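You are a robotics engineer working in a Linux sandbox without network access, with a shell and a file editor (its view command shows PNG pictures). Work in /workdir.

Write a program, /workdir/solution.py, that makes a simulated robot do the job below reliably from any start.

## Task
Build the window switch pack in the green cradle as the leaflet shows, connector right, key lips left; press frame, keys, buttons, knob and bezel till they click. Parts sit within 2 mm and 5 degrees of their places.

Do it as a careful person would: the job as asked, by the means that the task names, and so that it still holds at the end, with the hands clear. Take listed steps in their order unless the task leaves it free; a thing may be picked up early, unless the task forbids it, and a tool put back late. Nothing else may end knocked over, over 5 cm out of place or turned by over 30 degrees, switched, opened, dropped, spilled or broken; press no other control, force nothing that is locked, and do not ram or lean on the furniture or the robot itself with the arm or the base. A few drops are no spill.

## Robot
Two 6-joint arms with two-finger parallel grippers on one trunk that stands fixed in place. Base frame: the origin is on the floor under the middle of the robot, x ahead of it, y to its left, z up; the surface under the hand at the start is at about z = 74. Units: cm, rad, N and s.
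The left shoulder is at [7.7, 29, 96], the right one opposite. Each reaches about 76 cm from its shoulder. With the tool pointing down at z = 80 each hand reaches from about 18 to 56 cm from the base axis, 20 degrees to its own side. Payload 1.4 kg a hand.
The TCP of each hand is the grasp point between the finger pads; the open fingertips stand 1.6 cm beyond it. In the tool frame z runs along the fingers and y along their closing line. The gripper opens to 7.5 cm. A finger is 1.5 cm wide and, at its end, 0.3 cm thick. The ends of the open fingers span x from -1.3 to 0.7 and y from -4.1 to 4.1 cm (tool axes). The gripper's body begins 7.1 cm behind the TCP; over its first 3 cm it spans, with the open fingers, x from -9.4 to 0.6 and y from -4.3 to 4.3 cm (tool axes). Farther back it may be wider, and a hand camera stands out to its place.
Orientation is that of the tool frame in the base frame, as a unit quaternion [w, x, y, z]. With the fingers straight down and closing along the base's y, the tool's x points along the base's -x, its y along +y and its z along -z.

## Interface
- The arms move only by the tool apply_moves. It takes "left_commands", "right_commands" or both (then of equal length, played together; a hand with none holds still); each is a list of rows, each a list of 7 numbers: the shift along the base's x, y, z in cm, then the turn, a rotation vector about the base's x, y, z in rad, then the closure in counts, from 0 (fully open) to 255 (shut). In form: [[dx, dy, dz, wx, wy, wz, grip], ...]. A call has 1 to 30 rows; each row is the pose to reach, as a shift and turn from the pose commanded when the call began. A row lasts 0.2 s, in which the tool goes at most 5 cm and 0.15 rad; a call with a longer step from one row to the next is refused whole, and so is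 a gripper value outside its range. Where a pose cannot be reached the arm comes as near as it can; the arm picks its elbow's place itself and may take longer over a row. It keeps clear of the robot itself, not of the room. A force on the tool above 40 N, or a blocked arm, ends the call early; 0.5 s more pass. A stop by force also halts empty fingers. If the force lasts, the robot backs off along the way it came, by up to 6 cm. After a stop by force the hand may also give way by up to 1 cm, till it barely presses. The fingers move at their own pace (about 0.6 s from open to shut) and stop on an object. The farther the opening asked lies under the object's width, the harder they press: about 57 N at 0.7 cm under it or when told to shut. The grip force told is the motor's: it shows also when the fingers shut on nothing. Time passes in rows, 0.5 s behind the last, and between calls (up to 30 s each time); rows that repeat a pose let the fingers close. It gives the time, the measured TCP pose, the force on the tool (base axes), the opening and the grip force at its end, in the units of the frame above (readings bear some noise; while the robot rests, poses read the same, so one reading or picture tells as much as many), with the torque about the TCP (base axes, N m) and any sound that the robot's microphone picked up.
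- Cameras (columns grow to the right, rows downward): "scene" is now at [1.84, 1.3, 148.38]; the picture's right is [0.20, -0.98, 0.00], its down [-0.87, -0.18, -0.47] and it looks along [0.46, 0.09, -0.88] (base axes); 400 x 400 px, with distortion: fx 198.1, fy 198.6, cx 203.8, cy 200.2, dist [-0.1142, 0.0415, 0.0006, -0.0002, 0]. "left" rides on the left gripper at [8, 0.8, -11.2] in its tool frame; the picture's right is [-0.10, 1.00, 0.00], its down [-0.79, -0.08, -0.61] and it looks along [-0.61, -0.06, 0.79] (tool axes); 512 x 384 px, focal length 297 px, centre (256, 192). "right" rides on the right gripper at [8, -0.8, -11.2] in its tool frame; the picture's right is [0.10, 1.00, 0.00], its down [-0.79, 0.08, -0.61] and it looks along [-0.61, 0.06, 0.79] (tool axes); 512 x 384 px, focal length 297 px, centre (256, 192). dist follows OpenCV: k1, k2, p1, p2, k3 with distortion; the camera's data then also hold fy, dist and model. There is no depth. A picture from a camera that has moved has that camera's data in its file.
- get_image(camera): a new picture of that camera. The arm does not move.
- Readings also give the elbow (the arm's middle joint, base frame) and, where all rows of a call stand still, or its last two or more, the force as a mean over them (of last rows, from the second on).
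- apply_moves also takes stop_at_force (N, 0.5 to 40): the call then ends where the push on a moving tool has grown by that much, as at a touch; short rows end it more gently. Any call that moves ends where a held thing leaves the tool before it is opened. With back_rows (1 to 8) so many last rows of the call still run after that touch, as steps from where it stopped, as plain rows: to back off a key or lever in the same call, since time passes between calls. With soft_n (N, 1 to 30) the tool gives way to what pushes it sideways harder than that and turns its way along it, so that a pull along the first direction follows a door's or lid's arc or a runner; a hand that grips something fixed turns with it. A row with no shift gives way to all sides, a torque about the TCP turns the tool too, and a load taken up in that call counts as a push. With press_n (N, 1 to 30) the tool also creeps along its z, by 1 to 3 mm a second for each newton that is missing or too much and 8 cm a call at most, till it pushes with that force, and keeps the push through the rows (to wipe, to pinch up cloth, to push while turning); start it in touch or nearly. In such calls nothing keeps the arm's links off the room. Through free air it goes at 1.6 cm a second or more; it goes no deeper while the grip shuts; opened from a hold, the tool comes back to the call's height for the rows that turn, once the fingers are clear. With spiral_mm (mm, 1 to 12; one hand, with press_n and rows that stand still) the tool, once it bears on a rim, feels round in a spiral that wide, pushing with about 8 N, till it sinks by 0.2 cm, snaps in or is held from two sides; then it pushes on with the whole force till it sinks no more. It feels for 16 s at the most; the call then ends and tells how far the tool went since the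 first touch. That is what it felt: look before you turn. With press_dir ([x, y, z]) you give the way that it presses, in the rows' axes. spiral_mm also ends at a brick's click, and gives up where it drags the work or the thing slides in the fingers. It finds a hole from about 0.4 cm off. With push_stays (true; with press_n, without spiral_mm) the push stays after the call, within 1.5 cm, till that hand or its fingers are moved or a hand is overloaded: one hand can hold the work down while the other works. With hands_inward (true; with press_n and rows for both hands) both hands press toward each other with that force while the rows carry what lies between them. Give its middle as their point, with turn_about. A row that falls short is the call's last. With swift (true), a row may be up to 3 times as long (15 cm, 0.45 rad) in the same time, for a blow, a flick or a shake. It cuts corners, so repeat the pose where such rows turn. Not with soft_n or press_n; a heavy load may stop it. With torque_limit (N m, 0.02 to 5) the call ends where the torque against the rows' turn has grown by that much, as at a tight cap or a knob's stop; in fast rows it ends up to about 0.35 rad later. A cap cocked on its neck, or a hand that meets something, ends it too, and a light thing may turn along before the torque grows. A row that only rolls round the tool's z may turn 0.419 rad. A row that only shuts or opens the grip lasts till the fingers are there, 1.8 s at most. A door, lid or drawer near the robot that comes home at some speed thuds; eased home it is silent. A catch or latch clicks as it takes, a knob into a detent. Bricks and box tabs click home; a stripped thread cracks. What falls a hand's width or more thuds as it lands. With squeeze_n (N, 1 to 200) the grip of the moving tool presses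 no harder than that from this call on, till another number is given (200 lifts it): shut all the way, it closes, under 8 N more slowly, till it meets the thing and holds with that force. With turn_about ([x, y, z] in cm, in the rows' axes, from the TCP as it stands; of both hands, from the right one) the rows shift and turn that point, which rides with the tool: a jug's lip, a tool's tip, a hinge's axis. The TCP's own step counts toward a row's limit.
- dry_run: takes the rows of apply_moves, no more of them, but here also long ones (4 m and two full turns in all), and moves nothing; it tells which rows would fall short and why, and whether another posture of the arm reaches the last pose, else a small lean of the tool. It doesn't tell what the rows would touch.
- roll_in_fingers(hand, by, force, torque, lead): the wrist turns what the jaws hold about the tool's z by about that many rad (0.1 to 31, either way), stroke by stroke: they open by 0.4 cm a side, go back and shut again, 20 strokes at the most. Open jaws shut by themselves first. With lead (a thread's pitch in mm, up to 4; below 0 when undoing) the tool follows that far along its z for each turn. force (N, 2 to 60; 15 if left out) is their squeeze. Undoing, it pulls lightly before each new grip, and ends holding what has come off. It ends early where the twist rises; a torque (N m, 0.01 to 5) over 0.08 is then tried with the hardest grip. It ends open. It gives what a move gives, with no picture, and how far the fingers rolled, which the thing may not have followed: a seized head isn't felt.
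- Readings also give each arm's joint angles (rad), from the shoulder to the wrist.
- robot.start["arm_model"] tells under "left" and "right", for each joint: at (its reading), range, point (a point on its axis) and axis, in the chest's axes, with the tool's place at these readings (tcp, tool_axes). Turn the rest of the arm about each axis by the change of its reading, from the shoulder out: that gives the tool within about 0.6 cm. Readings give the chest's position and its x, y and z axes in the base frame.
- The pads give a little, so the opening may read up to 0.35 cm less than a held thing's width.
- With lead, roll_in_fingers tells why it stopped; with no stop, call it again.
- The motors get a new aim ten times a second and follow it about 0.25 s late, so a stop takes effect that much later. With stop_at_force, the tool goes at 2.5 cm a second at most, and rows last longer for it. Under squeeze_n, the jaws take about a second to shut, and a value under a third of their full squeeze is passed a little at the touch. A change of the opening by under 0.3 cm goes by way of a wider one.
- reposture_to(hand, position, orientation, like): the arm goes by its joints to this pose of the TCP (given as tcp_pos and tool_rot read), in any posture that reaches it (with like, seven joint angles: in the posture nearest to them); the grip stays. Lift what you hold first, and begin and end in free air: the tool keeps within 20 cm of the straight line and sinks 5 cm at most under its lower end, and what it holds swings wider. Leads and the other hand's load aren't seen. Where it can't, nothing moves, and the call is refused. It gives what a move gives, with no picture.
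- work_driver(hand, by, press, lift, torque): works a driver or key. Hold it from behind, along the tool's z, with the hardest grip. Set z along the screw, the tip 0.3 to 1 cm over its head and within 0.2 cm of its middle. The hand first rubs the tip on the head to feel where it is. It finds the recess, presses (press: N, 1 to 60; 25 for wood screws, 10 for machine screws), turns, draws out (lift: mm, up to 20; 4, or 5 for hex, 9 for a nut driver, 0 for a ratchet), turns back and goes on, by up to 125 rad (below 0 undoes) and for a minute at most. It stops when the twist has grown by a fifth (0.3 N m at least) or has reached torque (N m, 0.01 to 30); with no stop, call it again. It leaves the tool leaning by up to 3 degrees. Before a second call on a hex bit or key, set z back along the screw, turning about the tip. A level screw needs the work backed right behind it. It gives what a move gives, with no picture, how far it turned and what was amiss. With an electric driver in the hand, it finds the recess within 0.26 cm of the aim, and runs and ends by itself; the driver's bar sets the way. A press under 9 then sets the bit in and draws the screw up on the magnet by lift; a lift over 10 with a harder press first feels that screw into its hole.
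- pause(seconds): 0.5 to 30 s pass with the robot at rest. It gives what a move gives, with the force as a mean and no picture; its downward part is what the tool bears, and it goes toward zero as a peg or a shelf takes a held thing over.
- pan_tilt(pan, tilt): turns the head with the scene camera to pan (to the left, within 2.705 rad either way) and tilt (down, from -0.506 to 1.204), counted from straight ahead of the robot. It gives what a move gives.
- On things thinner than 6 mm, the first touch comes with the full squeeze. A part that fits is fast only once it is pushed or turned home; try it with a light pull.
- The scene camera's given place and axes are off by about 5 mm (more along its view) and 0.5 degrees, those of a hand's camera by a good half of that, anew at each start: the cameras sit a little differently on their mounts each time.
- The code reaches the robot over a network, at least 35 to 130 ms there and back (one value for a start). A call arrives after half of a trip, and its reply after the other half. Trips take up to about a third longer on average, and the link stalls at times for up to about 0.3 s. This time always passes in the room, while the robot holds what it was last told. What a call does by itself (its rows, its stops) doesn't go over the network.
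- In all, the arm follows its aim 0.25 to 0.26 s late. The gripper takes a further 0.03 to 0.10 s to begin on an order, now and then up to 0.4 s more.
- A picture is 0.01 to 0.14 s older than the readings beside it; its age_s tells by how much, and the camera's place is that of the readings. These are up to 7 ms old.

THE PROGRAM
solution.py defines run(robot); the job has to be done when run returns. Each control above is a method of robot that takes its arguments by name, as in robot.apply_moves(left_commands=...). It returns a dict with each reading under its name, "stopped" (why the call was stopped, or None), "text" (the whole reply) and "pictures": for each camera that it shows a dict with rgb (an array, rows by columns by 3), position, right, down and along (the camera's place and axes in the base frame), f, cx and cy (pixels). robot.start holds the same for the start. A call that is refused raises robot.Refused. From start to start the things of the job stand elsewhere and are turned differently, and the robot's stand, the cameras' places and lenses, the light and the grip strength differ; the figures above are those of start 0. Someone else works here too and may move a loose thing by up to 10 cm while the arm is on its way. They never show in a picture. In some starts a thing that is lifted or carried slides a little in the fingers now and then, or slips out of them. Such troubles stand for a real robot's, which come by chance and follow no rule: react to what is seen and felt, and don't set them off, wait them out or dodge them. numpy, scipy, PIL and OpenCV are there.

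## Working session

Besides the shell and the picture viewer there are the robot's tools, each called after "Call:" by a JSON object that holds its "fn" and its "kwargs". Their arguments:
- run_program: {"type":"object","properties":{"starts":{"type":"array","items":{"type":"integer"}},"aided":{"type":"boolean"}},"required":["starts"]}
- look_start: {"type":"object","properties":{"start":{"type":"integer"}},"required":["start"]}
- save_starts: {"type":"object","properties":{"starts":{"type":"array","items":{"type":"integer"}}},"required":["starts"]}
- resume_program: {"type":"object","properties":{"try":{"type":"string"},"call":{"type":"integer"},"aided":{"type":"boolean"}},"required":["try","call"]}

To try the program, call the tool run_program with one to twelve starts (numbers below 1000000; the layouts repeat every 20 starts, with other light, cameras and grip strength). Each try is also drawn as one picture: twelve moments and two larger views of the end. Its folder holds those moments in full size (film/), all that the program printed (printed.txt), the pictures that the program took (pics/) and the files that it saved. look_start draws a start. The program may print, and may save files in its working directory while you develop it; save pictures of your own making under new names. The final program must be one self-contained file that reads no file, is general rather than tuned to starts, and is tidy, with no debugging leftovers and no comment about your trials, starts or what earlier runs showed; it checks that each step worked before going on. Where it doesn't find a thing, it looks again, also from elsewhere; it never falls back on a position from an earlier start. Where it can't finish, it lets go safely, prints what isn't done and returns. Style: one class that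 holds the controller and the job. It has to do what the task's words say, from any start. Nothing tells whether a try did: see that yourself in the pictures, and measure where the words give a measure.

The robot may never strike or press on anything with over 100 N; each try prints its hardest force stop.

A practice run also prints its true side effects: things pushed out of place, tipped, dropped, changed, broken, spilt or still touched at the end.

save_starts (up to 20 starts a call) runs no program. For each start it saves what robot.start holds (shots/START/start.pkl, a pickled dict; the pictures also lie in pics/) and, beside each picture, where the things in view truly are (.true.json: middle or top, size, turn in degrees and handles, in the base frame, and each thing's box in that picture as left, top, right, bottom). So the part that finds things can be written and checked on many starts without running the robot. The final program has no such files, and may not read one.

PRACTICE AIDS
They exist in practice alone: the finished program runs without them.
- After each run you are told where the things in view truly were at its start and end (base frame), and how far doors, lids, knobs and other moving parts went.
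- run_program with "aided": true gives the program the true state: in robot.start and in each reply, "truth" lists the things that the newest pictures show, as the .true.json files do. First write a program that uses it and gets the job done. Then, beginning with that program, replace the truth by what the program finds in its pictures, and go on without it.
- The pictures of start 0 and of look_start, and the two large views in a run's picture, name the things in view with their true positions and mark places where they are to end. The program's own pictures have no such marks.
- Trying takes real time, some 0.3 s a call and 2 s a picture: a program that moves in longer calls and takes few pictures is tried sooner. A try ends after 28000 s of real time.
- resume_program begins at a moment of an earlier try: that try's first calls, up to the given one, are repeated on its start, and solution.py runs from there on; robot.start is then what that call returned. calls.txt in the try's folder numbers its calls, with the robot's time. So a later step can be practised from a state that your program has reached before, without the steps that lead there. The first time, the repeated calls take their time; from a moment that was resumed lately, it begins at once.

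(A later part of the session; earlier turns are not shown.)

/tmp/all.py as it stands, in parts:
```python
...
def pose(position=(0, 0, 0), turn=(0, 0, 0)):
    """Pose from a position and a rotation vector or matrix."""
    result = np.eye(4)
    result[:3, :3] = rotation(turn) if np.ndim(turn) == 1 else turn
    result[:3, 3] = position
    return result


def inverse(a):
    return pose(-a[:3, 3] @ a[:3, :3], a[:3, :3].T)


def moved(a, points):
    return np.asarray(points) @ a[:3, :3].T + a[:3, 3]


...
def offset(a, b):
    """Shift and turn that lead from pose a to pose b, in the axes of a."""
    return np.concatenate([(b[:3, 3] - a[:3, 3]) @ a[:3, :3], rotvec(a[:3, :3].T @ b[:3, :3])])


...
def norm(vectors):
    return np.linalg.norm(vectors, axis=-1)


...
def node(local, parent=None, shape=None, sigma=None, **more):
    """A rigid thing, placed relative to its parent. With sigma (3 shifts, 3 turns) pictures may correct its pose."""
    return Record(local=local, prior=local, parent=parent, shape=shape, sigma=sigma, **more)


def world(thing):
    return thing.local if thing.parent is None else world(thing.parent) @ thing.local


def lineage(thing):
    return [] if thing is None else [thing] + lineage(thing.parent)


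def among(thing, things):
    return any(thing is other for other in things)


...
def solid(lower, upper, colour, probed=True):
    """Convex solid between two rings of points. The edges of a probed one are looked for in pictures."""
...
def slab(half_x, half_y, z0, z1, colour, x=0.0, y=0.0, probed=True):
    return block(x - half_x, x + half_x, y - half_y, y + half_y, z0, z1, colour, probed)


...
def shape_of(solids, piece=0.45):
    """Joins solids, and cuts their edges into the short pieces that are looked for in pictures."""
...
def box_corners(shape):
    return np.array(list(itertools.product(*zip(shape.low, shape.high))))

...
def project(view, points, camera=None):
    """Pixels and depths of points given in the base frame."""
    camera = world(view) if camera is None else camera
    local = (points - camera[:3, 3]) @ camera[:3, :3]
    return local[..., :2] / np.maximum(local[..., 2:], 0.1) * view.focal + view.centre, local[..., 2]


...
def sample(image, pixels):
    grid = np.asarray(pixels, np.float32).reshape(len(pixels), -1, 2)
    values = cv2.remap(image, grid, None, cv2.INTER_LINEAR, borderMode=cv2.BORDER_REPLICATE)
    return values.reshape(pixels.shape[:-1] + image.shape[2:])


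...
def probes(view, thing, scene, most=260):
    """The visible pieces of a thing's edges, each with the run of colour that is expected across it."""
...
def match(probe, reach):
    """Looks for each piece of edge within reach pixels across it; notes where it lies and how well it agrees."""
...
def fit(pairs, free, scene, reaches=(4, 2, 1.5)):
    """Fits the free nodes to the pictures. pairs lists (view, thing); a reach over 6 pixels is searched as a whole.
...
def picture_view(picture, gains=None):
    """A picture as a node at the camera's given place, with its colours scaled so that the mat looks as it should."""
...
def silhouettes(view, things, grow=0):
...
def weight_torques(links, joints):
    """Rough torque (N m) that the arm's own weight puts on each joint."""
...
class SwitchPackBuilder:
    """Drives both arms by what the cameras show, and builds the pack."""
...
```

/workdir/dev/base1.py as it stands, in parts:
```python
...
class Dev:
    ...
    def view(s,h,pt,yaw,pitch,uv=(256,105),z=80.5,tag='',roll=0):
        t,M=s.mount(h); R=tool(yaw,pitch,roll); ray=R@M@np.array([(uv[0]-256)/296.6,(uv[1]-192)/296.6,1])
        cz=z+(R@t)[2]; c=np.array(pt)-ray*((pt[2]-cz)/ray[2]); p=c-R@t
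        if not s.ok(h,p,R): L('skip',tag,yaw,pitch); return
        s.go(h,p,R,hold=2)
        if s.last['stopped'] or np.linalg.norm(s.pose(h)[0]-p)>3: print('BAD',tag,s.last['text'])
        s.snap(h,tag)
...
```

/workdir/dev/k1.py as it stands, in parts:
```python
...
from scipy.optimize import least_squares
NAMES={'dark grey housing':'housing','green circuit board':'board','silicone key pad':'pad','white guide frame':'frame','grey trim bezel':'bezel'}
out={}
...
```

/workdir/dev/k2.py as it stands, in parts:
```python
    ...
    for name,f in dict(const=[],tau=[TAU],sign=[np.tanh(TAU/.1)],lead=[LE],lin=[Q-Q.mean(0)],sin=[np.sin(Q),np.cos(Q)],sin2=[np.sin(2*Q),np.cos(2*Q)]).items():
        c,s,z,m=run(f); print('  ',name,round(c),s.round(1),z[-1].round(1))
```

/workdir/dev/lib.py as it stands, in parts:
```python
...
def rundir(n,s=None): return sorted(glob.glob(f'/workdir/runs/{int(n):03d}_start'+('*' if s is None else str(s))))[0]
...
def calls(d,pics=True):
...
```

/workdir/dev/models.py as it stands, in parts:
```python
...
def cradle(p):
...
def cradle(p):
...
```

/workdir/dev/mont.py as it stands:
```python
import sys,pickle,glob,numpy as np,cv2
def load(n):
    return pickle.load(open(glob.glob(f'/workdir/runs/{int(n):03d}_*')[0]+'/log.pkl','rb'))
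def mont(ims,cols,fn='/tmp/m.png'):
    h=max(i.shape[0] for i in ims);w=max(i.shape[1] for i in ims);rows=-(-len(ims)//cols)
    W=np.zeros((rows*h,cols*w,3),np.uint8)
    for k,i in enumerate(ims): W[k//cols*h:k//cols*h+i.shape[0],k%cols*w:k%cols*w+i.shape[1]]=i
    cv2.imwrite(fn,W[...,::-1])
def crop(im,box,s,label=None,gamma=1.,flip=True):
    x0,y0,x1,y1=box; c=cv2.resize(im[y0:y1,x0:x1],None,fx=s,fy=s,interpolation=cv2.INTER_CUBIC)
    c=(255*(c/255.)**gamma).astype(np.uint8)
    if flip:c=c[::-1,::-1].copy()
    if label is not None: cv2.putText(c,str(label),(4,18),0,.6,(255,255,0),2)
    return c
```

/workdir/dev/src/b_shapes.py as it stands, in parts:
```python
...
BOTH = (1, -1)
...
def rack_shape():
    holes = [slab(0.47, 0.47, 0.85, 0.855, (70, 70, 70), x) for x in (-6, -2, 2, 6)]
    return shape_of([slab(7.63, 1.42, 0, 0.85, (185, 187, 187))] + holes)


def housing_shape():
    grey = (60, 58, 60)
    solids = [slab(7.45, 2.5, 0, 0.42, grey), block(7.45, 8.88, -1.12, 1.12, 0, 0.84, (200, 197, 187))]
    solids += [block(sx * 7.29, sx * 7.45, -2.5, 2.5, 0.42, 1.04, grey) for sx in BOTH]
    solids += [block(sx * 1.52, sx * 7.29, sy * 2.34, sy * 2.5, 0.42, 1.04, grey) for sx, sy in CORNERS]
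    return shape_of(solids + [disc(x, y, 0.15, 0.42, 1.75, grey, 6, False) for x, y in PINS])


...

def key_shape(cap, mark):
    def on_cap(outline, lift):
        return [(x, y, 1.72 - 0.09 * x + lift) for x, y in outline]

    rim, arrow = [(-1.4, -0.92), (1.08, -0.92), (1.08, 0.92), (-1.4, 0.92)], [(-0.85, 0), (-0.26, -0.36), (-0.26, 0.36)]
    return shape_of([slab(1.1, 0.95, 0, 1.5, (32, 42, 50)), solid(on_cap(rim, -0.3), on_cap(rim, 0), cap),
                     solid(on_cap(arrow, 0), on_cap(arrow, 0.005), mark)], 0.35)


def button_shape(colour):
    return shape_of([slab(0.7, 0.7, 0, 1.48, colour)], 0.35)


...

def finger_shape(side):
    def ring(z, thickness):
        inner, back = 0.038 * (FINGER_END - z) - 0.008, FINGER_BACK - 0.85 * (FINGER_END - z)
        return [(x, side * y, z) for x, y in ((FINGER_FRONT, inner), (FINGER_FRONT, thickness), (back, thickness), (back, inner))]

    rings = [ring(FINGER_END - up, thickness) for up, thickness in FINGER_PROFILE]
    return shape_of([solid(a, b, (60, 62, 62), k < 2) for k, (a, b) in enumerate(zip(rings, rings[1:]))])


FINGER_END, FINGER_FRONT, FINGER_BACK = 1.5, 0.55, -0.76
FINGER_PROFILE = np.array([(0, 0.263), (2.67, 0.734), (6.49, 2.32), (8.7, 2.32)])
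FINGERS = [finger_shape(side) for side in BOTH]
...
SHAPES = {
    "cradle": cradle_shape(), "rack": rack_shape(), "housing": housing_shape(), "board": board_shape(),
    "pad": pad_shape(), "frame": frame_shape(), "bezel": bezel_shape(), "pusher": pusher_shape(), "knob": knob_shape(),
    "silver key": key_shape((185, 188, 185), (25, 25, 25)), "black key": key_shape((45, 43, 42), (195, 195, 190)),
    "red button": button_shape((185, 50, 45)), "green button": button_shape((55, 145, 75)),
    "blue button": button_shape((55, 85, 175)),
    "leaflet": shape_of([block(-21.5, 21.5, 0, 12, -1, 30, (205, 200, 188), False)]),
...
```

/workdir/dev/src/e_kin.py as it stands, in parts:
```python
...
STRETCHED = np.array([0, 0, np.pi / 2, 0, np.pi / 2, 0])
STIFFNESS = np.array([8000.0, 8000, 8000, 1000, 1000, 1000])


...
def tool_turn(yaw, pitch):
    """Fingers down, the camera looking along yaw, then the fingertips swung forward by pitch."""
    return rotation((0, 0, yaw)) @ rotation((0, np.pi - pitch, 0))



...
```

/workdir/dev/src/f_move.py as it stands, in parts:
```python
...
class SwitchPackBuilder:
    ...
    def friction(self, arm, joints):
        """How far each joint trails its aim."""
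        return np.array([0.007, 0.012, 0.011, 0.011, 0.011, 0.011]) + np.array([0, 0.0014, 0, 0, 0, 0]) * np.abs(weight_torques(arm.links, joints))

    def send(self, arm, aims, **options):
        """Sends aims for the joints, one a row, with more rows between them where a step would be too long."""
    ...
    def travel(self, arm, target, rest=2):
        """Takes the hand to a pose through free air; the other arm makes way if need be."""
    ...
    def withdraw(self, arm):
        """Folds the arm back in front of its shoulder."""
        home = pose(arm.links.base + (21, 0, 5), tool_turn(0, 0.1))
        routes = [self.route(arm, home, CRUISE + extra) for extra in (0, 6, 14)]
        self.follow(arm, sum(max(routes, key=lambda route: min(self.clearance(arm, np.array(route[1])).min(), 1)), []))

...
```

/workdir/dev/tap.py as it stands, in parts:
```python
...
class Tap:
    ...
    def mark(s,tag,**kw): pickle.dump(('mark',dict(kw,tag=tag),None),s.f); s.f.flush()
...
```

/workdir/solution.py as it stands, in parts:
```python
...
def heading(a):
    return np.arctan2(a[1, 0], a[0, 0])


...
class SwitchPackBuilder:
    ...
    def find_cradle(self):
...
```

View /tmp/m.png

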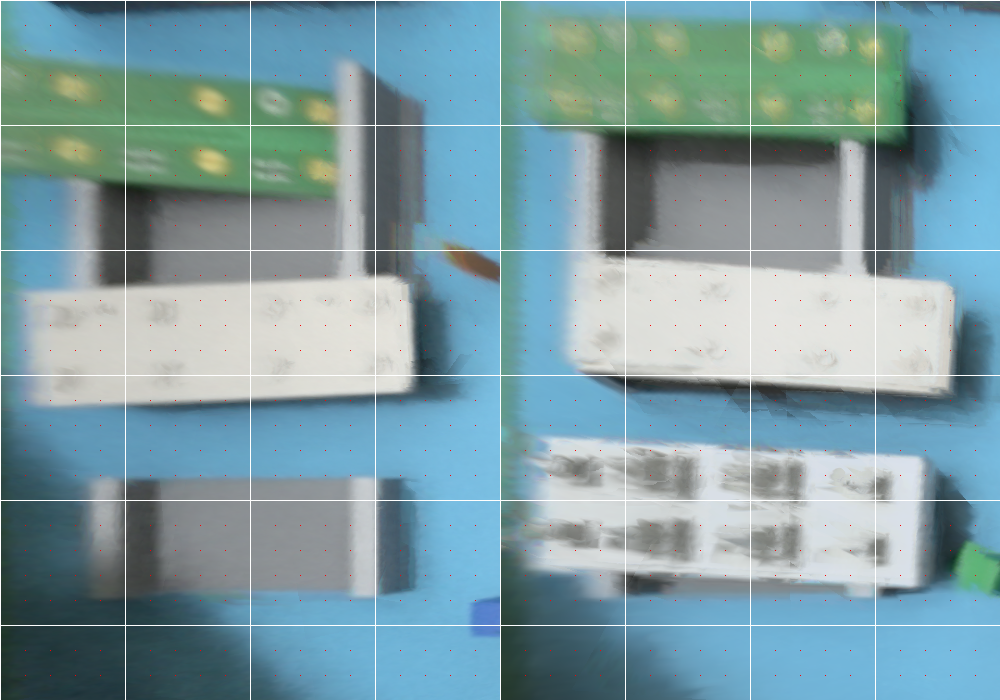

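```bash
cd /workdir/dev; python3 - <<'E'
s=open('src/b_shapes.py').read()
s=s.replace('''def housing_shape():''','''def rails_shape():
    return shape_of([slab(6.2, 6.5, 0, 0.25, (110, 110, 110))] + [slab(0.45, 6.5, 0.25, 1.3, (185, 187, 187), s * 5.2) for s in BOTH])


def rest_shape():
    return shape_of([slab(5.65, 2.35, 0, 0.25, (110, 110, 110))] + [slab(0.45, 2.35, 0.25, 1.0, (185, 187, 187), s * 5.2) for s in BOTH])


def housing_shape():''')
s=s.replace('''"rack": rack_shape(), "housing"''','''"rack": rack_shape(), "rails": rails_shape(), "rest": rest_shape(),
    "housing"''')
open('src/b_shapes.py','w').write(s)
E
cat > bundle.py <<'E'
from lib import *
import lib,re,inspect,scipy.sparse as sp,scipy.linalg as sl
NAMES={'dark grey housing':'housing','green circuit board':'board','silicone key pad':'pad','white guide frame':'frame','grey trim bezel':'bezel','orange pusher':'pusher','silver window key':'silver key','black window key':'black key','red push button':'red button','green push button':'green button','blue push button':'blue button','black mirror knob':'knob'}
def edgepts(solids,like,piece):
    out=[]
    for (a,b),(c,d) in zip((e for s in solids for e in s.edges),(e for s in like for e in s.edges)):
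        n=max(1,round(norm(d-c)/piece)); out.append(a+(np.arange(n)[:,None]+.5)/n*(b-a))
    return np.vstack(out)
class Model:
    "source with float literals as parameters"
    def __init__(s,name,calls,src=None):
        s.name=name; s.calls=calls; s.src=src or inspect.getsource(getattr(lib,name)); s.piece=.35 if ', 0.35)' in s.src else .45
        s.src=s.src.replace(', 0.35)',', 35e-2)')
        s.keys=sorted(set(re.findall(r'(?<![\w.])\d+\.\d+',s.src)),key=float); s.p=np.array([float(k) for k in s.keys]); s.p0=s.p.copy(); s.make()
    def build(s,p,args):
        src=re.sub(r'(?<![\w.])\d+\.\d+',lambda m:repr(float(p[s.keys.index(m[0])])),s.src); g=dict(vars(lib)); exec(src,g); return g[s.name](*args)
    def make(s):
        s.sh={}
        for kind,args in s.calls.items():
            sh=s.build(s.p,args); d=np.array([(edgepts(s.build(s.p+1e-4*e,args).solids,sh.solids,s.piece)-sh.mids)/1e-4 for e in np.eye(len(s.p))])
            s.sh[kind]=sh,d
def bundle(items,models,reach,psig=.05,lens=True):
    "items: (view, things to probe, scene); view.cam = key for lens params"
    owner={k:m for m in models for k in m.calls}; col={};n=0;nodes={};R=[];C=[];V=[];b=[];row=0;found=[]
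    def at(key,size):
        nonlocal n
        if key not in col: col[key]=n;n+=size
        return col[key]
    for m in models: at(m.name,len(m.p))
    for v,things,scene in items:
        for t in scene:
            if t.kind in owner: t.shape=owner[t.kind].sh[t.kind][0]
        for t in things:
            p=probes(v,t,scene)
            if not p or len(p.index)<4: continue
            match(p,reach);p.miss=p.shift
            if (p.score>.55).mean()<.5: continue
            found.append(p); cam=world(v);W=world(t);pts=moved(W,p.points);px,dep=project(v,pts)
            w=np.sqrt(p.weight)/(1+(p.shift/(.3+.4*reach))**2)
            if t.kind.startswith('finger'): w=w*.5
            sl_=np.c_[p.normal*v.focal,-((px-v.centre)*p.normal).sum(1)]/dep[:,None]@cam[:3,:3].T
            blocks=[]
            for it in {id(x):x for x in lineage(t)+lineage(v)}.values():
                sg=among(it,lineage(t))-among(it,lineage(v))
                if sg and it.sigma is not None:
                    P=world(it);nodes[id(it)]=it;blocks.append((at(id(it),6),sg*np.c_[sl_@P[:3,:3],np.cross(pts-P[:3,3],sl_)@P[:3,:3]]))
            if t.kind in owner: blocks.append((col[owner[t.kind].name],np.einsum('knc,nc->nk',owner[t.kind].sh[t.kind][1][:,p.index],sl_@W[:3,:3])))
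            rad=((px-v.centre)*p.normal).sum(1);r2=((px-v.centre)**2).sum(1)/v.focal**2
            blocks.append((at(('lens',v.cam),5),np.c_[rad,rad*r2,np.tanh(p.jump.mean(1)/40),p.normal]))
            for c0,J in blocks:
                R.append(np.repeat(np.arange(len(w),dtype=np.int32)+row,J.shape[1]));C.append(np.tile(np.arange(J.shape[1],dtype=np.int32)+c0,len(w)));V.append((J*w[:,None]).ravel())
            b.append(p.shift*w);row+=len(w);p.template=None
    J=sp.csr_matrix((np.concatenate(V),(np.concatenate(R),np.concatenate(C))),shape=(row,n));b=np.concatenate(b)
    A=(J.T@J).toarray();g=J.T@b
    for key,c0 in col.items():
        if key in nodes: it=nodes[key];st=1/np.square(it.sigma);dr=offset(it.prior,it.local)
        elif key[0]=='lens': st=1/np.square([.01,.02,.3,2,2]) if lens else np.full(5,1e14);dr=0
        else: m=[m for m in models if m.name==key][0];st=np.full(len(m.p),1/psig**2);dr=m.p-m.p0
        i=np.arange(len(st))+c0;A[i,i]+=st;g[i]-=st*dr
    cov=np.linalg.inv(A);x=cov@g;sd=np.sqrt(np.diag(cov))
    for key,it in nodes.items(): c0=col[key];it.local=it.local@pose(x[c0:c0+3],x[c0+3:c0+6])
    for m in models: c0=col[m.name];m.p=m.p+x[c0:c0+len(m.p)];m.sd=sd[c0:c0+len(m.p)];m.make()
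    print('rows',row,'rms',b.std().round(3),'mad',np.median(np.abs(np.concatenate([p.shift[p.score>.6] for p in found]))).round(3))
    return found,{k[1]:(x[c:c+5]*[1e3,1e3,1,1,1]).round(2) for k,c in col.items() if isinstance(k,tuple)}
def show(models):
    for m in models: print(m.name,' '.join(f'{k}>{p:.3f}'+('?' if s>.012 else '') for k,p,s in zip(m.keys,m.p,m.sd)))
def truth_pose(t):
    k=NAMES[t['name']];sh=SHAPES[k];return pose(t['centre'],(0,0,np.radians(t['yaw'])))@pose(-(sh.low+sh.high)/2)
FSRC='''def finger_shape(side):
    def ring(z,inner,thickness,front,back):
        return [(x, side * y, z) for x, y in ((front, inner), (front, thickness), (back, thickness), (back, inner))]
    rings=[ring(1.5,-0.008,0.263,0.55,-0.76),ring(-1.17,0.093,0.734,0.551,-3.03),ring(-4.99,0.239,2.32,0.552,-6.28),ring(-7.2,0.32,2.321,0.553,-8.1)]
    return shape_of([solid(a, b, (60, 62, 62), k < 2) for k, (a, b) in enumerate(zip(rings, rings[1:]))])
'''
def all_models():
    M=[Model(k+'_shape',{k:()}) for k in('cradle','rack','rails','rest','housing','board','pad','frame','bezel','pusher','knob')]
    M.append(Model('key_shape',{'silver key':((185,188,185),(25,25,25)),'black key':((45,43,42),(195,195,190))}))
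    M.append(Model('button_shape',{'red button':((185,50,45),),'green button':((55,145,75),),'blue button':((55,85,175),)}))
    return M+[Model('finger_shape',{'finger1':(1,),'finger-1':(-1,)},FSRC)]
E
cat > k4.py <<'E'
from bundle import *
out=pickle.load(open('k1.pkl','rb'));items=[];mounts={}
for s in (0,1,3):
    V=[];T=out[s,'left']['T'];tr={}
    for h in('left','right'):
        o=out[s,h];st=pickle.load(open(rundir(10,s)+'/calls.pkl','rb'))[2];b=SwitchPackBuilder(Record(start=st));G=b.arms[h=='right'].given_mount
        inv=node(inverse(G)@G,sigma=None)
        fm=node(inverse(G),sigma=[.3,.3,.3,.004,.004,.004]);fm.local=inverse(o['D'][0]['M']);mounts[s,h]=fm
        for d in o['D']:
            v=picture_view({**d['pic'],'rgb':cv2.imread(d['pic']['file'])[...,::-1]});v.local=v.prior=d['H']@d['M'];v.sigma=[1,1,1,.05,.05,.05];v.usable[290:]=0;v.cam=(s,h);v.d=d
            hand=node(d['H']);full=v.usable.copy();v.usable*=~silhouettes(v,[node(pose((0,sd*d['gap']/2,0)),hand,f) for sd,f in zip(BOTH,FINGERS)],6);V.append(v)
            if len(V)%3==0:
                w=Record(**vars(v));w.local=np.eye(4);w.sigma=None;w.usable=full
                f=[node(pose((0,sd*round(d['gap']/.6)*.3,0)),fm,f,kind=f'finger{sd}') for sd,f in zip(BOTH,FINGERS)];items.append((w,f,f))
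            for t in d['truth']:
                if t['name'] in NAMES and t['tilt']==0: tr[str(t['centre'])]=t
    things=[node(T,shape=SHAPES['cradle'],kind='cradle')]
    for k,p in [(k,T@pose(p)) for k,p in dict(rack=(.4,-10,-.7),rails=(-21.1,-4,-.7),rest=(-20.6,-16.45,-.7)).items()]+[(NAMES[t['name']],truth_pose(t)) for t in tr.values()]:
        p[2,3]=74 if p[2,3]<74.3 else p[2,3]
        things.append(node(p,shape=SHAPES[k],kind=k,sigma=[1,1,.002 if p[2,3]==74 else .1,.0005,.0005,.05]))
    good=things[:1]
    for t in things[1:]:
        vis=sorted([v for v in V if sample(v.usable,project(v,moved(t.local,box_corners(t.shape)))[0]).mean()>.7],key=lambda v:norm(v.local[:3,3]-t.local[:3,3]))[:8]
        if not vis: continue
        r=fit([(v,t) for v in vis],[t],things,(8,4,2,1.5))
        for v in vis: vars(v).pop('slopes',0)
        if r.share.mean()>.55: good.append(t)
        print(t.kind,r.share.mean().round(2),end='; ')
    print()
    items+=[(v,good,things) for v in V]
M=all_models()
for reach in (3,2,1.5,1.5): found,lens=bundle(items,M,reach,lens=reach<2)
show(M);print(lens)
found,lens=bundle(items,M,1.5,lens=False)
for k,m in mounts.items(): print(k,offset(inverse(m.prior),inverse(m.local))*[10,10,10,1e3,1e3,1e3])
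for v,_,_ in items:
    if v.sigma is not None: v.d['H']=v.local@mounts[v.cam].local; v.d['info']=np.diag([1e4]*3+[4e6]*3); v.d['M']=inverse(mounts[v.cam].local)
pickle.dump(out,open('k4.pkl','wb'))
E
time python3 k4.py
```

```text
rack 0.87; rails 0.61; rest 0.47; housing 0.95; board 0.62; pad 0.92; pusher 0.81; pusher 0.86; pusher 0.19; pusher 0.51; frame 0.81; silver key 0.66; silver key 0.55; black key 0.25; black key 0.29; red button 0.51; blue button 0.57; green button 0.48; knob 0.7; bezel 0.68; 
rack 0.92; rails 0.61; rest 0.74; housing 0.92; board 0.31; pad 0.39; pusher 0.02; pusher 0.01; pusher 0.01; frame 0.17; silver key 0.06; silver key 0.1; black key 0.1; black key 0.24; red button 0.02; blue button 0.13; green button 0.07; knob 0.04; bezel 0.4; pusher 0.21; 
rack 0.96; rails 0.63; rest 0.86; housing 0.92; pad 0.92; pusher 0.79; pusher 0.77; frame 0.62; silver key 0.44; silver key 0.27; black key 0.21; black key 0.5; green button 0.7; knob 0.89; bezel 0.56; pusher 0.81; red button 0.69; pusher 0.85; blue button 0.43; 
rows 172420 rms 1.09 mad 0.339
rows 168101 rms 0.688 mad 0.193
rows 167140 rms 0.596 mad 0.178
rows 167129 rms 0.819 mad 0.387
cradle_shape 0.02>0.060 0.06>0.080 0.08>0.206 0.12>0.115 0.37>0.380 0.38>0.381 0.45>0.490 0.62>0.656 1.27>1.262 2.56>2.563 3.13>3.118 3.14>3.142 3.64>3.639 4.0>4.020 4.03>4.023 4.58>4.582 4.83>4.811 7.5>7.475 7.94>7.825 8.08>8.049 8.41>8.412 9.24>9.209
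rack_shape 0.47>0.482 0.85>0.859 0.855>0.840 1.42>1.419 7.63>7.629
rails_shape 0.25>0.281 0.45>0.397 1.3>1.227 5.2>5.192 6.2>6.206 6.5>6.554
rest_shape 0.25>0.274 0.45>0.497 1.0>0.912 2.35>2.389 5.2>5.197 5.65>5.724
housing_shape 0.15>0.150? 0.42>0.489 0.84>0.875 1.04>1.083 1.12>1.122 1.52>1.512 1.75>1.750? 2.34>2.294 2.5>2.485 7.29>7.234 7.45>7.386 8.88>8.829
board_shape 0.16>0.200 0.165>0.206 0.17>0.224 0.23>0.242 0.39>0.370 0.425>0.422 2.2>2.197 7.1>7.094
pad_shape 0.22>0.217 0.25>0.331 0.255>0.336 0.43>0.554 0.435>0.436 2.22>2.229 7.11>7.133
frame_shape 0.22>0.215 0.25>-0.032 0.28>0.285 0.465>0.476 0.5>0.292 0.505>0.302 0.545>0.541 0.625>0.643 0.76>0.609 0.84>0.850 0.87>0.699 1.27>1.080 1.275>1.082 1.43>1.346 2.15>2.150? 2.52>2.512 7.05>7.050? 7.41>7.416
bezel_shape 0.6>0.623 1.15>1.162 1.46>1.457 2.04>2.044 2.22>2.217 2.6>2.607 2.87>2.854 3.58>3.572 4.96>4.976 6.63>6.604 7.55>7.140 7.8>7.792
pusher_shape 0.08>0.159 0.32>0.297 0.4>0.381 1.92>1.753
knob_shape 0.57>0.553 0.68>0.729 0.74>0.752 1.0>1.005? 1.9>1.922 1.98>1.979 2.0>2.050
key_shape 0.005>0.145 0.09>0.108 0.26>0.259 0.3>0.305 0.36>0.267? 0.85>0.729? 0.92>0.901 0.95>0.930 1.08>1.026 1.1>1.098 1.4>1.404 1.5>1.356 1.72>1.621
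button_shape 0.7>0.685 1.48>1.414
finger_shape 0.008>0.010 0.093>0.065 0.239>0.314 0.263>0.268 0.32>0.320? 0.55>0.541? 0.551>0.514? 0.552>0.544? 0.553>0.553? 0.734>0.753 0.76>0.763? 1.17>1.154? 1.5>1.479? 2.32>2.334? 2.321>2.321? 3.03>2.967? 4.99>4.978? 6.28>6.282? 7.2>7.200? 8.1>8.100?
{(0, 'left'): array([-0.2 ,  0.31, -0.11,  0.02, -0.25]), (0, 'right'): array([ 2.47,  0.78, -0.13, -0.1 ,  0.63]), (1, 'left'): array([ 0.71,  0.63, -0.05,  0.12,  0.3 ]), (1, 'right'): array([ 1.44, -0.7 , -0.11, -0.15,  0.51]), (3, 'left'): array([-1.77,  0.24, -0.03, -0.11, -0.71]), (3, 'right'): array([ 1.56,  0.64, -0.14,  0.09,  0.39])}
rows 167913 rms 0.841 mad 0.416
(0, 'left') [ 3.05 -0.66  5.36  1.29  1.37  5.36]
(0, 'right') [-0.34  0.33 -5.88 -0.21  1.39  1.02]
(1, 'left') [ 0.21  0.44  1.68 -3.15 -3.55 -0.02]
(1, 'right') [ 0.03  0.18  0.47  1.25 -0.57 -0.08]
(3, 'left') [ 0.27  0.2   4.25 -0.47 -0.2  -3.91]
(3, 'right') [ 0.17  1.31 -6.32 -0.51  1.43  2.74]
real	0m59.978s
user	0m57.474s
sys	0m1.953s
```

```bash
cd /workdir/dev; sed -e 's/k1.pkl/k4.pkl/' -e 's/dict(const=.*\])\.items()/dict(const=[],lead=[LE],both=[LE,TAU],sg=[LE,TAU,np.tanh(TAU\/.1)],lin=[LE,TAU,Q-Q.mean(0)]).items()/' -e 's/z\[-1\].round(1))/z[-1].round(1),(m[2:]*[10,10,10,1e3,1e3,1e3]).round(1))/' k2.py > k5.py; python3 k5.py
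```

```text
(0, 'left')
   const 1915 [0.7 1.  0.9 3.4 1.9 3.3] [ -3.9 -11.5  21.  -38.4  -4.1  58.3] [ 1.6 -0.1 -0.2 -0.9  2.9 -2.3]
   lead 943 [0.5 0.5 0.6 2.8 1.3 2.4] [-2.7 -1.7 -0.8 -1.4 -0.8 -1.6] [ 1.2 -0.2 -0.9 -0.8  2.6 -2.3]
   both 853 [0.5 0.5 0.6 2.6 1.3 2.3] [  0.    0.4  -1.9   7.6  -8.  -17.4] [ 1.4 -0.1 -0.4 -1.3  3.  -2.3]
   sg 833 [0.5 0.4 0.6 2.5 1.3 2.3] [  0.   -4.5  13.8   1.8   0.6 -56.6] [ 1.4 -0.1 -0.5 -1.2  3.1 -2.3]
   lin 784 [0.5 0.4 0.6 2.3 1.5 2.2] [ -1.3   0.8  -2.8   6.1 -61.5  -0.4] [ 0.8 -0.1 -0.8 -1.   0.1 -2.3]
(0, 'right')
   const 1783 [1.1 1.  0.9 2.4 1.8 3. ] [-1.4  4.2  8.7 34.7 18.2 35.6] [ 1.3  0.1 -0.5 -0.8  5.1  1.4]
   lead 943 [0.6 0.5 0.8 2.1 1.8 2.4] [-2.6 -1.4 -0.1 -0.5 -1.  -0.6] [ 1.3  0.3 -1.3 -0.8  4.8  1.3]
   both 842 [0.6 0.5 0.7 1.8 1.7 2.4] [-0.  -0.1  2.9  5.   5.3  1.2] [ 1.1  0.4 -1.  -1.9  3.3  1.3]
   sg 776 [0.6 0.5 0.7 1.8 1.6 2.2] [ 0.   5.5 -4.5  3.7  2.3  4.1] [ 1.   0.5 -1.  -2.1  3.2  1.3]
   lin 736 [0.5 0.4 0.7 1.6 1.7 2.2] [ 0.1 -7.6 -2.2 12.8  9.6 -1.9] [ 1.2  0.4 -1.3 -1.7  4.2  1.3]
(1, 'left')
   const 2441 [0.8 1.2 1.1 3.3 1.9 4. ] [12.7 -3.4 11.9 -1.9 40.6 29.9] [ 2.   0.3  0.3 -2.6  2.2 -1.2]
   lead 1349 [0.6 0.5 1.  2.8 1.5 3. ] [-2.9 -0.8  0.2 -0.3 -1.4 -1.7] [ 1.7  0.1 -1.4 -2.9  1.9 -1.2]
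   both 1288 [0.5 0.5 1.  2.8 1.2 3. ] [-0.   0.5  2.3  2.8 -2.4 32.5] [ 1.9  0.1 -0.8 -2.7  1.7 -1.2]
   sg 1230 [0.6 0.5 1.  2.7 1.2 2.8] [  0.   -0.5  -6.2   1.8   6.  234.7] [ 1.4  0.1 -0.9 -2.8 -0.3 -1.2]
   lin 1239 [0.6 0.5 0.9 2.8 1.2 2.9] [  2.7 -22.9  -4.2  -2.4 -29.3  -0.9] [ 2.1  0.  -0.5 -2.5  1.9 -1.2]
(1, 'right')
   const 1697 [0.8 0.8 0.9 2.8 2.8 3.4] [ 1.1 -8.9 22.  -7.5 27.8 16. ] [ 0.8  0.2 -1.4 -0.2  0.5  0.6]
   lead 998 [0.5 0.6 0.8 2.6 2.5 1.9] [-2.8 -1.1 -0.1 -1.  -0.5 -0.9] [ 1.   0.1 -1.8  0.2  0.3  0.7]
   both 804 [0.5 0.6 0.6 2.1 2.5 1.7] [-0.   1.1 -1.   9.5 -1.7  8.6] [ 1.1  0.2 -0.8 -0.2 -0.1  0.6]
   sg 766 [0.5 0.5 0.6 2.1 2.3 1.7] [-0.  -7.2  8.5  1.5  3.6 44.4] [ 1.1  0.2 -0.8 -0.3 -0.2  0.6]
   lin 766 [0.5 0.6 0.6 2.  2.5 1.6] [ -2.7 -12.    0.5  10.   -6.6  -0.5] [ 1.   0.2 -1.  -0.3 -0.5  0.6]
(3, 'left')
   const 1491 [0.7 0.8 0.8 2.3 2.3 3.5] [  6.5   0.8   2.6 -26.6  30.1 -20.9] [ 1.4  0.1 -1.1 -0.1  1.3  0.8]
   lead 513 [0.4 0.3 0.6 1.8 1.6 1.6] [-3.  -1.1 -0.7 -1.4 -1.4 -1.1] [ 1.2  0.1 -2.1  0.1  1.1  0.8]
   both 375 [0.4 0.3 0.4 1.5 1.5 1.5] [  0.    0.8   0.5   7.1  -0.4 -10.3] [ 1.3  0.1 -1.   0.1  1.1  0.8]
   sg 345 [0.3 0.3 0.4 1.5 1.3 1.4] [  0.   -3.9   2.6   1.7   2.5 -44.8] [ 1.4  0.1 -0.9  0.   1.2  0.8]
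   lin 367 [0.4 0.3 0.4 1.5 1.5 1.5] [-0.3 -2.7  1.5  5.7  6.9 -0.1] [ 1.4  0.  -0.9  0.3  1.5  0.8]
(3, 'right')
   const 1933 [0.9 1.2 0.8 2.2 2.3 3.6] [  7.    0.1   3.5 -35.3  32.1  37.8] [ 1.1 -0.  -0.5 -0.6  2.1  1.5]
   lead 546 [0.4 0.4 0.5 1.5 1.5 2.2] [-3.2 -1.   0.1 -0.7 -1.7 -0.7] [ 0.7 -0.1 -1.3 -0.8  1.8  1.5]
   both 461 [0.3 0.3 0.4 1.3 1.3 2.2] [ 0.   0.9 -2.4  7.   6.9 -4.1] [ 0.9 -0.  -0.2 -1.1  0.6  1.5]
   sg 427 [0.3 0.4 0.4 1.4 1.1 2.1] [ -0.   -3.9   7.1   2.    3.3 -13.9] [ 0.9  0.  -0.2 -1.3  0.4  1.5]
   lin 440 [0.3 0.3 0.4 1.3 1.2 2.1] [-2.7  5.   2.   5.8 10.3 -0.6] [ 0.9 -0.  -0.6 -1.2  1.2  1.5]
```

```bash
cd /workdir/dev; cat > k6.py <<'E'
from lib import *
out=pickle.load(open('k1.pkl','rb'));np.set_printoptions(precision=1)
import matplotlib
E
python3 k6.py 2>&1 | tail -1; cat > k6.py <<'E'
from lib import *
out=pickle.load(open('k1.pkl','rb'));np.set_printoptions(precision=1)
ims=[np.full((300,500,3),255,np.uint8) for j in range(6)];cols=[(255,0,0),(0,150,0),(0,0,255),(200,150,0),(0,180,200),(180,0,180)]
for j in range(6):
  for c,(key,o) in zip(cols,out.items()):
    D=o['all'];Lk=o['links']; Q=np.array([d['joints'] for d in D]); TAU=np.array([weight_torques(Lk,q) for q in Q]); LE=np.array([d['last']['lead'] for d in D]); lag=(np.array([d['last']['aim'] for d in D])-Q)*1e3
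    ok=(np.abs(LE[:,j])==1)&(np.abs(np.diff(Q[:,j],prepend=9))>.012); t=TAU[ok,j];l=LE[ok,j]
    A=np.c_[l*0+1,t,l,l*abs(t)];x=np.linalg.solve(A.T@A+.01*np.eye(4),A.T@lag[ok,j]);print(j,key,x,(A@x-lag[ok,j]).std().round(1),end=' | ' if key[1]=='left' else '\n')
    X=[Q[ok,0]*200+250,t*35,t*50,t*250+150,t*500+250,Q[ok,5]*100+250][j]
    for a,b,s in zip(X,lag[ok,j],l): cv2.circle(ims[j],(int(a),int(150-b*3.3)),3,c,-1 if s>0 else 1)
    ims[j][18::33,::4]=150;ims[j][150]=0;ims[j][:,0]=0
mont(ims,3)
E
python3 k6.py
```

```text
ModuleNotFoundError: No module named 'matplotlib'
0 (0, 'left') [0. 0. 5. 0.] 2.0 | 0 (0, 'right') [-0.3  0.   5.1  0. ] 1.7
0 (1, 'left') [0.4 0.  5.  0. ] 2.0 | 0 (1, 'right') [-0.6  0.   4.7  0. ] 2.0
0 (3, 'left') [-0.3  0.   4.8  0. ] 2.3 | 0 (3, 'right') [0.4 0.  6.2 0. ] 1.5
1 (0, 'left') [ 3.  -0.6 -2.1  2.4] 3.8 | 1 (0, 'right') [-3.4 -0.  12.7  1.2] 3.5
1 (1, 'left') [-8.9  0.5 -5.1  2.7] 3.5 | 1 (1, 'right') [ 6.3 -1.   6.3  1.8] 2.8
1 (3, 'left') [-9.6  0.6  7.6  1.3] 5.3 | 1 (3, 'right') [ 6.2 -0.9 21.4  0.5] 4.6
2 (0, 'left') [ 47.   -9.  -39.1   9.9] 5.2 | 2 (0, 'right') [ 5.3 -1.3 -8.9  4. ] 6.7
2 (1, 'left') [  9.5  -2.4 -36.5   9. ] 7.0 | 2 (1, 'right') [ 1.8 -0.7 -8.8  4.5] 4.7
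2 (3, 'left') [16.6 -3.6 34.9 -4.4] 7.2 | 2 (3, 'right') [ 81.3 -14.3  23.7  -2.3] 8.9
3 (0, 'left') [-1.4  6.5  7.3 22.1] 4.7 | 3 (0, 'right') [ 0.9 -1.8  8.8  9.4] 5.0
3 (1, 'left') [  5.7 -11.6   9.6   7.5] 5.1 | 3 (1, 'right') [-0.9  3.2 10.4  9.7] 3.8
3 (3, 'left') [-0.1  1.5  6.8 10. ] 5.2 | 3 (3, 'right') [-3.6  6.1  4.4 12.6] 6.7
4 (0, 'left') [  0.2 -10.3   9.7   9. ] 1.9 | 4 (0, 'right') [  0.4 -10.1  10.7   7.8] 2.5
4 (1, 'left') [ 0.5 -6.7  8.7 21.9] 1.6 | 4 (1, 'right') [-1.  -6.1  7.9 16.2] 1.7
4 (3, 'left') [-0.4 -5.3 10.9 13.6] 2.2 | 4 (3, 'right') [ 0.1 -9.7 11.8 13.6] 2.0
5 (0, 'left') [-0.3  0.1 11.5 -0.2] 2.4 | 5 (0, 'right') [-0.4 -0.3  9.  -0.4] 2.8
5 (1, 'left') [-0.3  0.1 11.2 -0.1] 2.1 | 5 (1, 'right') [-1.   0.3 12.5  0.3] 3.0
5 (3, 'left') [-0.6 -0.6 10.  -0. ] 2.5 | 5 (3, 'right') [ 0.  -0.2 10.4  0.2] 2.4
```

View /tmp/m.png

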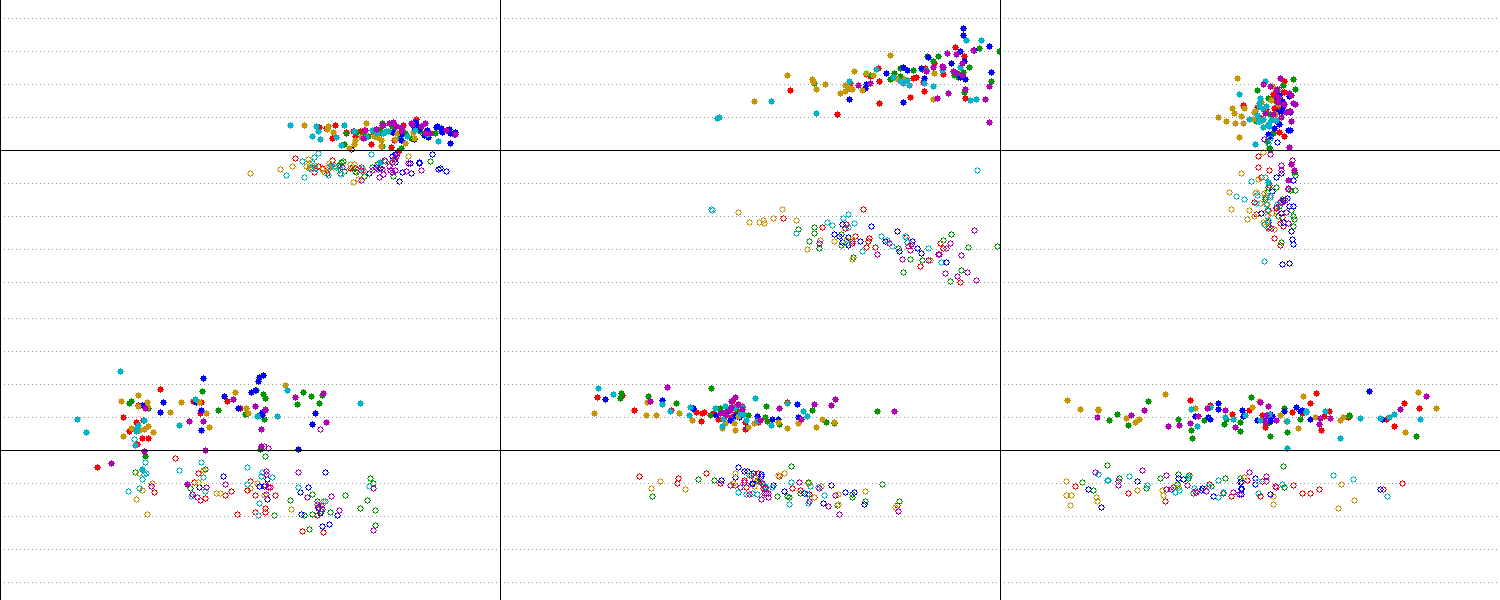

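```bash
cd /workdir/dev; python3 - <<'E'
s=open('src/f_move.py').read()
a=s.index("        return np.array([0.007, 0.012");b=s.index("\n",a)
s=s[:a]+"        return (FRICTION + 16 * np.abs(weight_torques(arm.links, joints))) / STIFFNESS"+s[b:]
open('src/f_move.py','w').write(s)
s=open('src/e_kin.py').read()
s=s.replace("STIFFNESS = np.array([8000.0, 8000, 8000, 1000, 1000, 1000])\n","""STIFFNESS = np.array([8000.0, 8000, 8000, 1000, 1000, 1000])  # N cm per rad
FRICTION = np.array([50, 65, 70, 9, 9, 10.5])  # N cm, without load
BACKLASH = np.array([2.9, 1.2, 0.4, 0.9, 1.1, 1.1]) / 1000
""")
open('src/e_kin.py','w').write(s)
s=open('src/b_shapes.py').read()
s=s.replace("1.5, 0.55, -0.76","1.4, 0.65, -0.65")
open('src/b_shapes.py','w').write(s)
E
cat > e8.py <<'E'
def run(robot):
    t=Tap(robot); b=SwitchPackBuilder(t); b.find_cradle(); mode=int(robot.start['right_tcp_pos'][1]<-15); rng=np.random.default_rng(0)
    c=b.cradle.local
    for arm,yaw,pitch in ((b.arms[0],heading(c)+.3*mode,.25+.2*mode),(b.arms[1],.6,.5-.3*mode)):
        arm.opening=1.5
        b.travel(arm,pose(moved(c,(0,0,7)),tool_turn(yaw,pitch))); q0=arm.joints
        def snap(tag): t.mark(tag,arm=arm.name,joints=arm.joints,gap=arm.gap); t.get_image(camera=arm.name)
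        for sg in (1,-1):
            d=b.friction(arm,arm.joints); b.send(arm,[arm.joints+sg*(d+.012)]*3); snap('moved')
            b.send(arm,[arm.joints]*2); snap('centred'); b.send(arm,[arm.joints-sg*d*.6]*2); snap('back'); b.send(arm,[arm.joints])
        for k in range(120):
            q=arm.joints; d=b.friction(arm,q); kind=k%3
            sg=np.where(rng.normal(0,.012,6)>q-q0,1,-1)*(rng.random(6)<.65); ex=rng.uniform(-.002,1,6)*(0.014,.03,.02)[kind]*np.array([1,1,1,1,1,1]); a=q+sg*(d+ex)
            if kind==0: b.send(arm,[q+sg*(d+ex*.3),a,a])
            elif kind==1: b.send(arm,[q+sg*d*.5,a,q+sg*d*.5])
            else: b.send(arm,[q+sg*d*.5,a,a,q+sg*d*.5])
            t.mark('step',arm=arm.name,kind=kind,sg=sg,ex=ex,d=d,dq=arm.joints-q)
        b.withdraw(arm)
E
cat src/*.py tap.py e8.py > ../solution.py
```

```text
(no output)
```

Call:
{"fn": "run_program", "kwargs": {"starts": [20,21], "aided": true}}

```text
start 20: the program ran to its end; ended at 349 s after 277 calls; force stops 0; side effects: none; picture: runs/011_start20/film.png
truly, at the start (base frame, cm): dark grey housing middle [48.8, 21.3, 74.9], turned -50.0 degrees; green circuit board middle [36.4, 23.7, 75.4], turned -47.0 degrees; silicone key pad middle [30.8, 15.3, 75.5], turned -49.0 degrees; orange pusher middle [54.9, -10.3, 75.0], turned 49.0 degrees; orange pusher middle [61.3, -17.2, 75.0], turned -13.0 degrees; orange pusher middle [50.1, -7.4, 75.0], turned 111.0 degrees; orange pusher middle [37.4, -8.1, 75.0], turned -38.0 degrees; white guide frame middle [24.7, 11.5, 75.7], turned -48.0 degrees; silver window key middle [59.9, 8.5, 74.9], turned -61.0 degrees; silver window key middle [64.5, -4.9, 74.9], turned -56.0 degrees; black window key middle [59.0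, -0.6, 74.9], turned -62.0 degrees; black window key middle [58.5, -6.1, 74.9], turned -75.0 degrees; red push button middle [39.2, -1.1, 74.7], turned 80.0 degrees; blue push button middle [32.5, 0.3, 74.7], turned -71.0 degrees; green push button middle [30.1, 2.6, 74.7], turned -155.0 degrees; black mirror knob middle [47.8, -13.2, 75.0], turned 45.0 degrees
truly, at the end (base frame, cm): dark grey housing middle [48.8, 21.3, 74.9], turned -50.0 degrees; green circuit board middle [36.4, 23.7, 75.4], turned -47.0 degrees; silicone key pad middle [30.8, 15.3, 75.5], turned -49.0 degrees; orange pusher middle [54.9, -10.3, 75.0], turned 49.0 degrees; orange pusher middle [61.3, -17.2, 75.0], turned -13.0 degrees; orange pusher middle [50.1, -7.4, 75.0], turned 111.0 degrees; orange pusher middle [37.4, -8.1, 75.0], turned -38.0 degrees; white guide frame middle [24.7, 11.5, 75.7], turned -48.0 degrees; silver window key middle [59.9, 8.5, 74.9], turned -61.0 degrees; silver window key middle [64.5, -4.9, 74.9], turned -56.0 degrees; black window key middle [59.0, -0.6, 74.9], turned -62.0 degrees; black window key middle [58.5, -6.1, 74.9], turned -75.0 degrees; red push button middle [39.2, -1.1, 74.7], turned 80.0 degrees; blue push button middle [32.5, 0.3, 74.7], turned -71.0 degrees; green push button middle [30.1, 2.6, 74.7], turned -155.0 degrees; black mirror knob middle [47.8, -13.2, 75.0], turned 45.0 degrees

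start 21: the program ran to its end; ended at 341 s after 277 calls; force stops 0; side effects: none; picture: runs/011_start21/film.png
truly, at the start (base frame, cm): dark grey housing middle [55.8, 13.3, 74.9], turned -94.0 degrees; green circuit board middle [46.0, 11.3, 75.4], turned -90.0 degrees; silicone key pad middle [36.6, 11.3, 75.5], turned -99.0 degrees; orange pusher middle [42.8, 20.5, 75.0], turned 120.0 degrees; orange pusher middle [33.4, -21.7, 75.0], turned 154.0 degrees; orange pusher middle [35.6, -26.1, 75.0], turned 153.0 degrees; orange pusher middle [52.7, -29.1, 75.0], turned -58.0 degrees; white guide frame middle [28.1, 12.0, 75.7], turned -84.0 degrees; silver window key middle [48.3, -22.1, 74.9], turned -78.0 degrees; silver window key middle [48.8, -30.5, 74.9], turned -74.0 degrees; black window key middle [38.3, -22.3, 74.9], turned -122.0 degrees; black window key middle [37.3, -34.7, 74.9], turned -114.0 degrees; red push button middle [33.6, 1.1, 74.7], turned -158.0 degrees; blue push button middle [32.3, -30.2, 74.7], turned -154.0 degrees; green push button middle [40.5, 0.7, 74.7], turned -128.0 degrees; black mirror knob middle [27.1, -0.2, 75.0], turned 138.0 degrees
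truly, at the end (base frame, cm): dark grey housing middle [55.8, 13.3, 74.9], turned -94.0 degrees; green circuit board middle [46.0, 11.3, 75.4], turned -90.0 degrees; silicone key pad middle [36.6, 11.3, 75.5], turned -99.0 degrees; orange pusher middle [33.4, -21.7, 75.0], turned 154.0 degrees; orange pusher middle [35.6, -26.1, 75.0], turned 153.0 degrees; orange pusher middle [52.7, -29.1, 75.0], turned -58.0 degrees; white guide frame middle [28.1, 12.0, 75.7], turned -84.0 degrees; silver window key middle [48.3, -22.1, 74.9], turned -78.0 degrees; silver window key middle [48.8, -30.5, 74.9], turned -74.0 degrees; black window key middle [38.3, -22.3, 74.9], turned -122.0 degrees; black window key middle [37.3, -34.7, 74.9], turned -114.0 degrees; red push button middle [33.6, 1.1, 74.7], turned -158.0 degrees; blue push button middle [32.3, -30.2, 74.7], turned -154.0 degrees; green push button middle [40.5, 0.7, 74.7], turned -128.0 degrees; grey trim bezel middle [55.9, -13.7, 74.7], turned -98.0 degrees; grey tray middle [41.8, 37.5, 75.1], turned -90.0 degrees
```

```bash
cd /workdir/dev; cat ../runs/011*/log.txt | head; cat > k7.py <<'E'
from lib import *
ims=[np.full((260,260,3),255,np.uint8) for j in range(18)];cols=[(255,0,0),(0,150,0),(0,0,255),(200,150,0)]
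for i,s in enumerate((20,21)):
    C=calls(rundir(11,s))
    for c in C:
        m=c[1]
        if c[0]=='mark' and m['tag']=='step':
            for j in range(6):
                cv2.circle(ims[m['kind']*6+j],(int(10+m['ex'][j]*8000*abs(m['sg'][j])),int(230-m['dq'][j]*(m['sg'][j] or 1)*10000)),2,cols[i*2+(m['arm']=='right')],-1 if m['sg'][j]>0 else 1)
    b=SwitchPackBuilder(Record(start=C[0][2]));prev=None
    for i,c in enumerate(C):
        if c[0]=='mark' and c[1]['tag']!='step':
            im=cv2.cvtColor(C[i+1][2]['pictures'][c[1]['arm']]['rgb'],cv2.COLOR_RGB2GRAY)[20:130,150:360].astype(np.float32)
            if c[1]['tag']!='moved': print(c[1]['tag'],np.round(cv2.phaseCorrelate(prev[0].copy(),im.copy(),cv2.createHanningWindow(im.shape[::-1],cv2.CV_32F))[0],2),((c[1]['joints']-prev[1])*1e3).round(1))
            prev=im,c[1]['joints']
for im in ims: im[30::50,::3]=120;im[::3,10::40]=120
mont(ims,6)
E
python3 k7.py
```

```text
centred [0.03 1.04] [-0.7 -0.5  0.1  0.3 -0.5 -1.9]
back [-0.03 -0.19] [-1.8 -0.1 -1.4 -1.1 -0.1  0. ]
centred [-0.16 -0.37] [ 1.7  1.5 -1.2  2.1  2.1 -0. ]
back [0.64 3.71] [ 3.7  1.3  3.1  1.6  2.1 -0. ]
centred [0.11 9.95] [-1.5 -0.8 21.  -7.4 -2.2  0. ]
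back [-0.16 -3.62] [-4.4 -6.1  4.5 -3.5 -0.2  0.1]
centred [ 0.57 21.94] [  0.1   4.7  32.7 -12.5  -0.1   1. ]
back [ 0.14 11.65] [  1.9  -2.4  26.8 -10.    0.   -0. ]
centred [1.4 1.9] [-2.  -1.2  0.6  2.9 -2.  -0.9]
back [-0.29  0.01] [-3.  -1.2 -1.  -0.5 -0.3 -2. ]
centred [ 0.11 -0.42] [ 1.1  0.9  1.8 -0.7  0.3  1.9]
back [3.29 7.04] [ 2.8  0.7 10.4 -1.9  0.3 -0.1]
centred [0.22 0.  ] [ 0.1 -1.1  0.1 -0.4 -1.   0. ]
back [ 0.03 -0.05] [-2.3 -1.3 -0.8 -0.1 -0.6 -1.8]
centred [ 0.09 -0.28] [-0.2  0.8  0.6  0.1  1.1 -0. ]
back [-0.8   4.13] [ 3.2  1.1  5.  -0.5  1.6  2.1]
```

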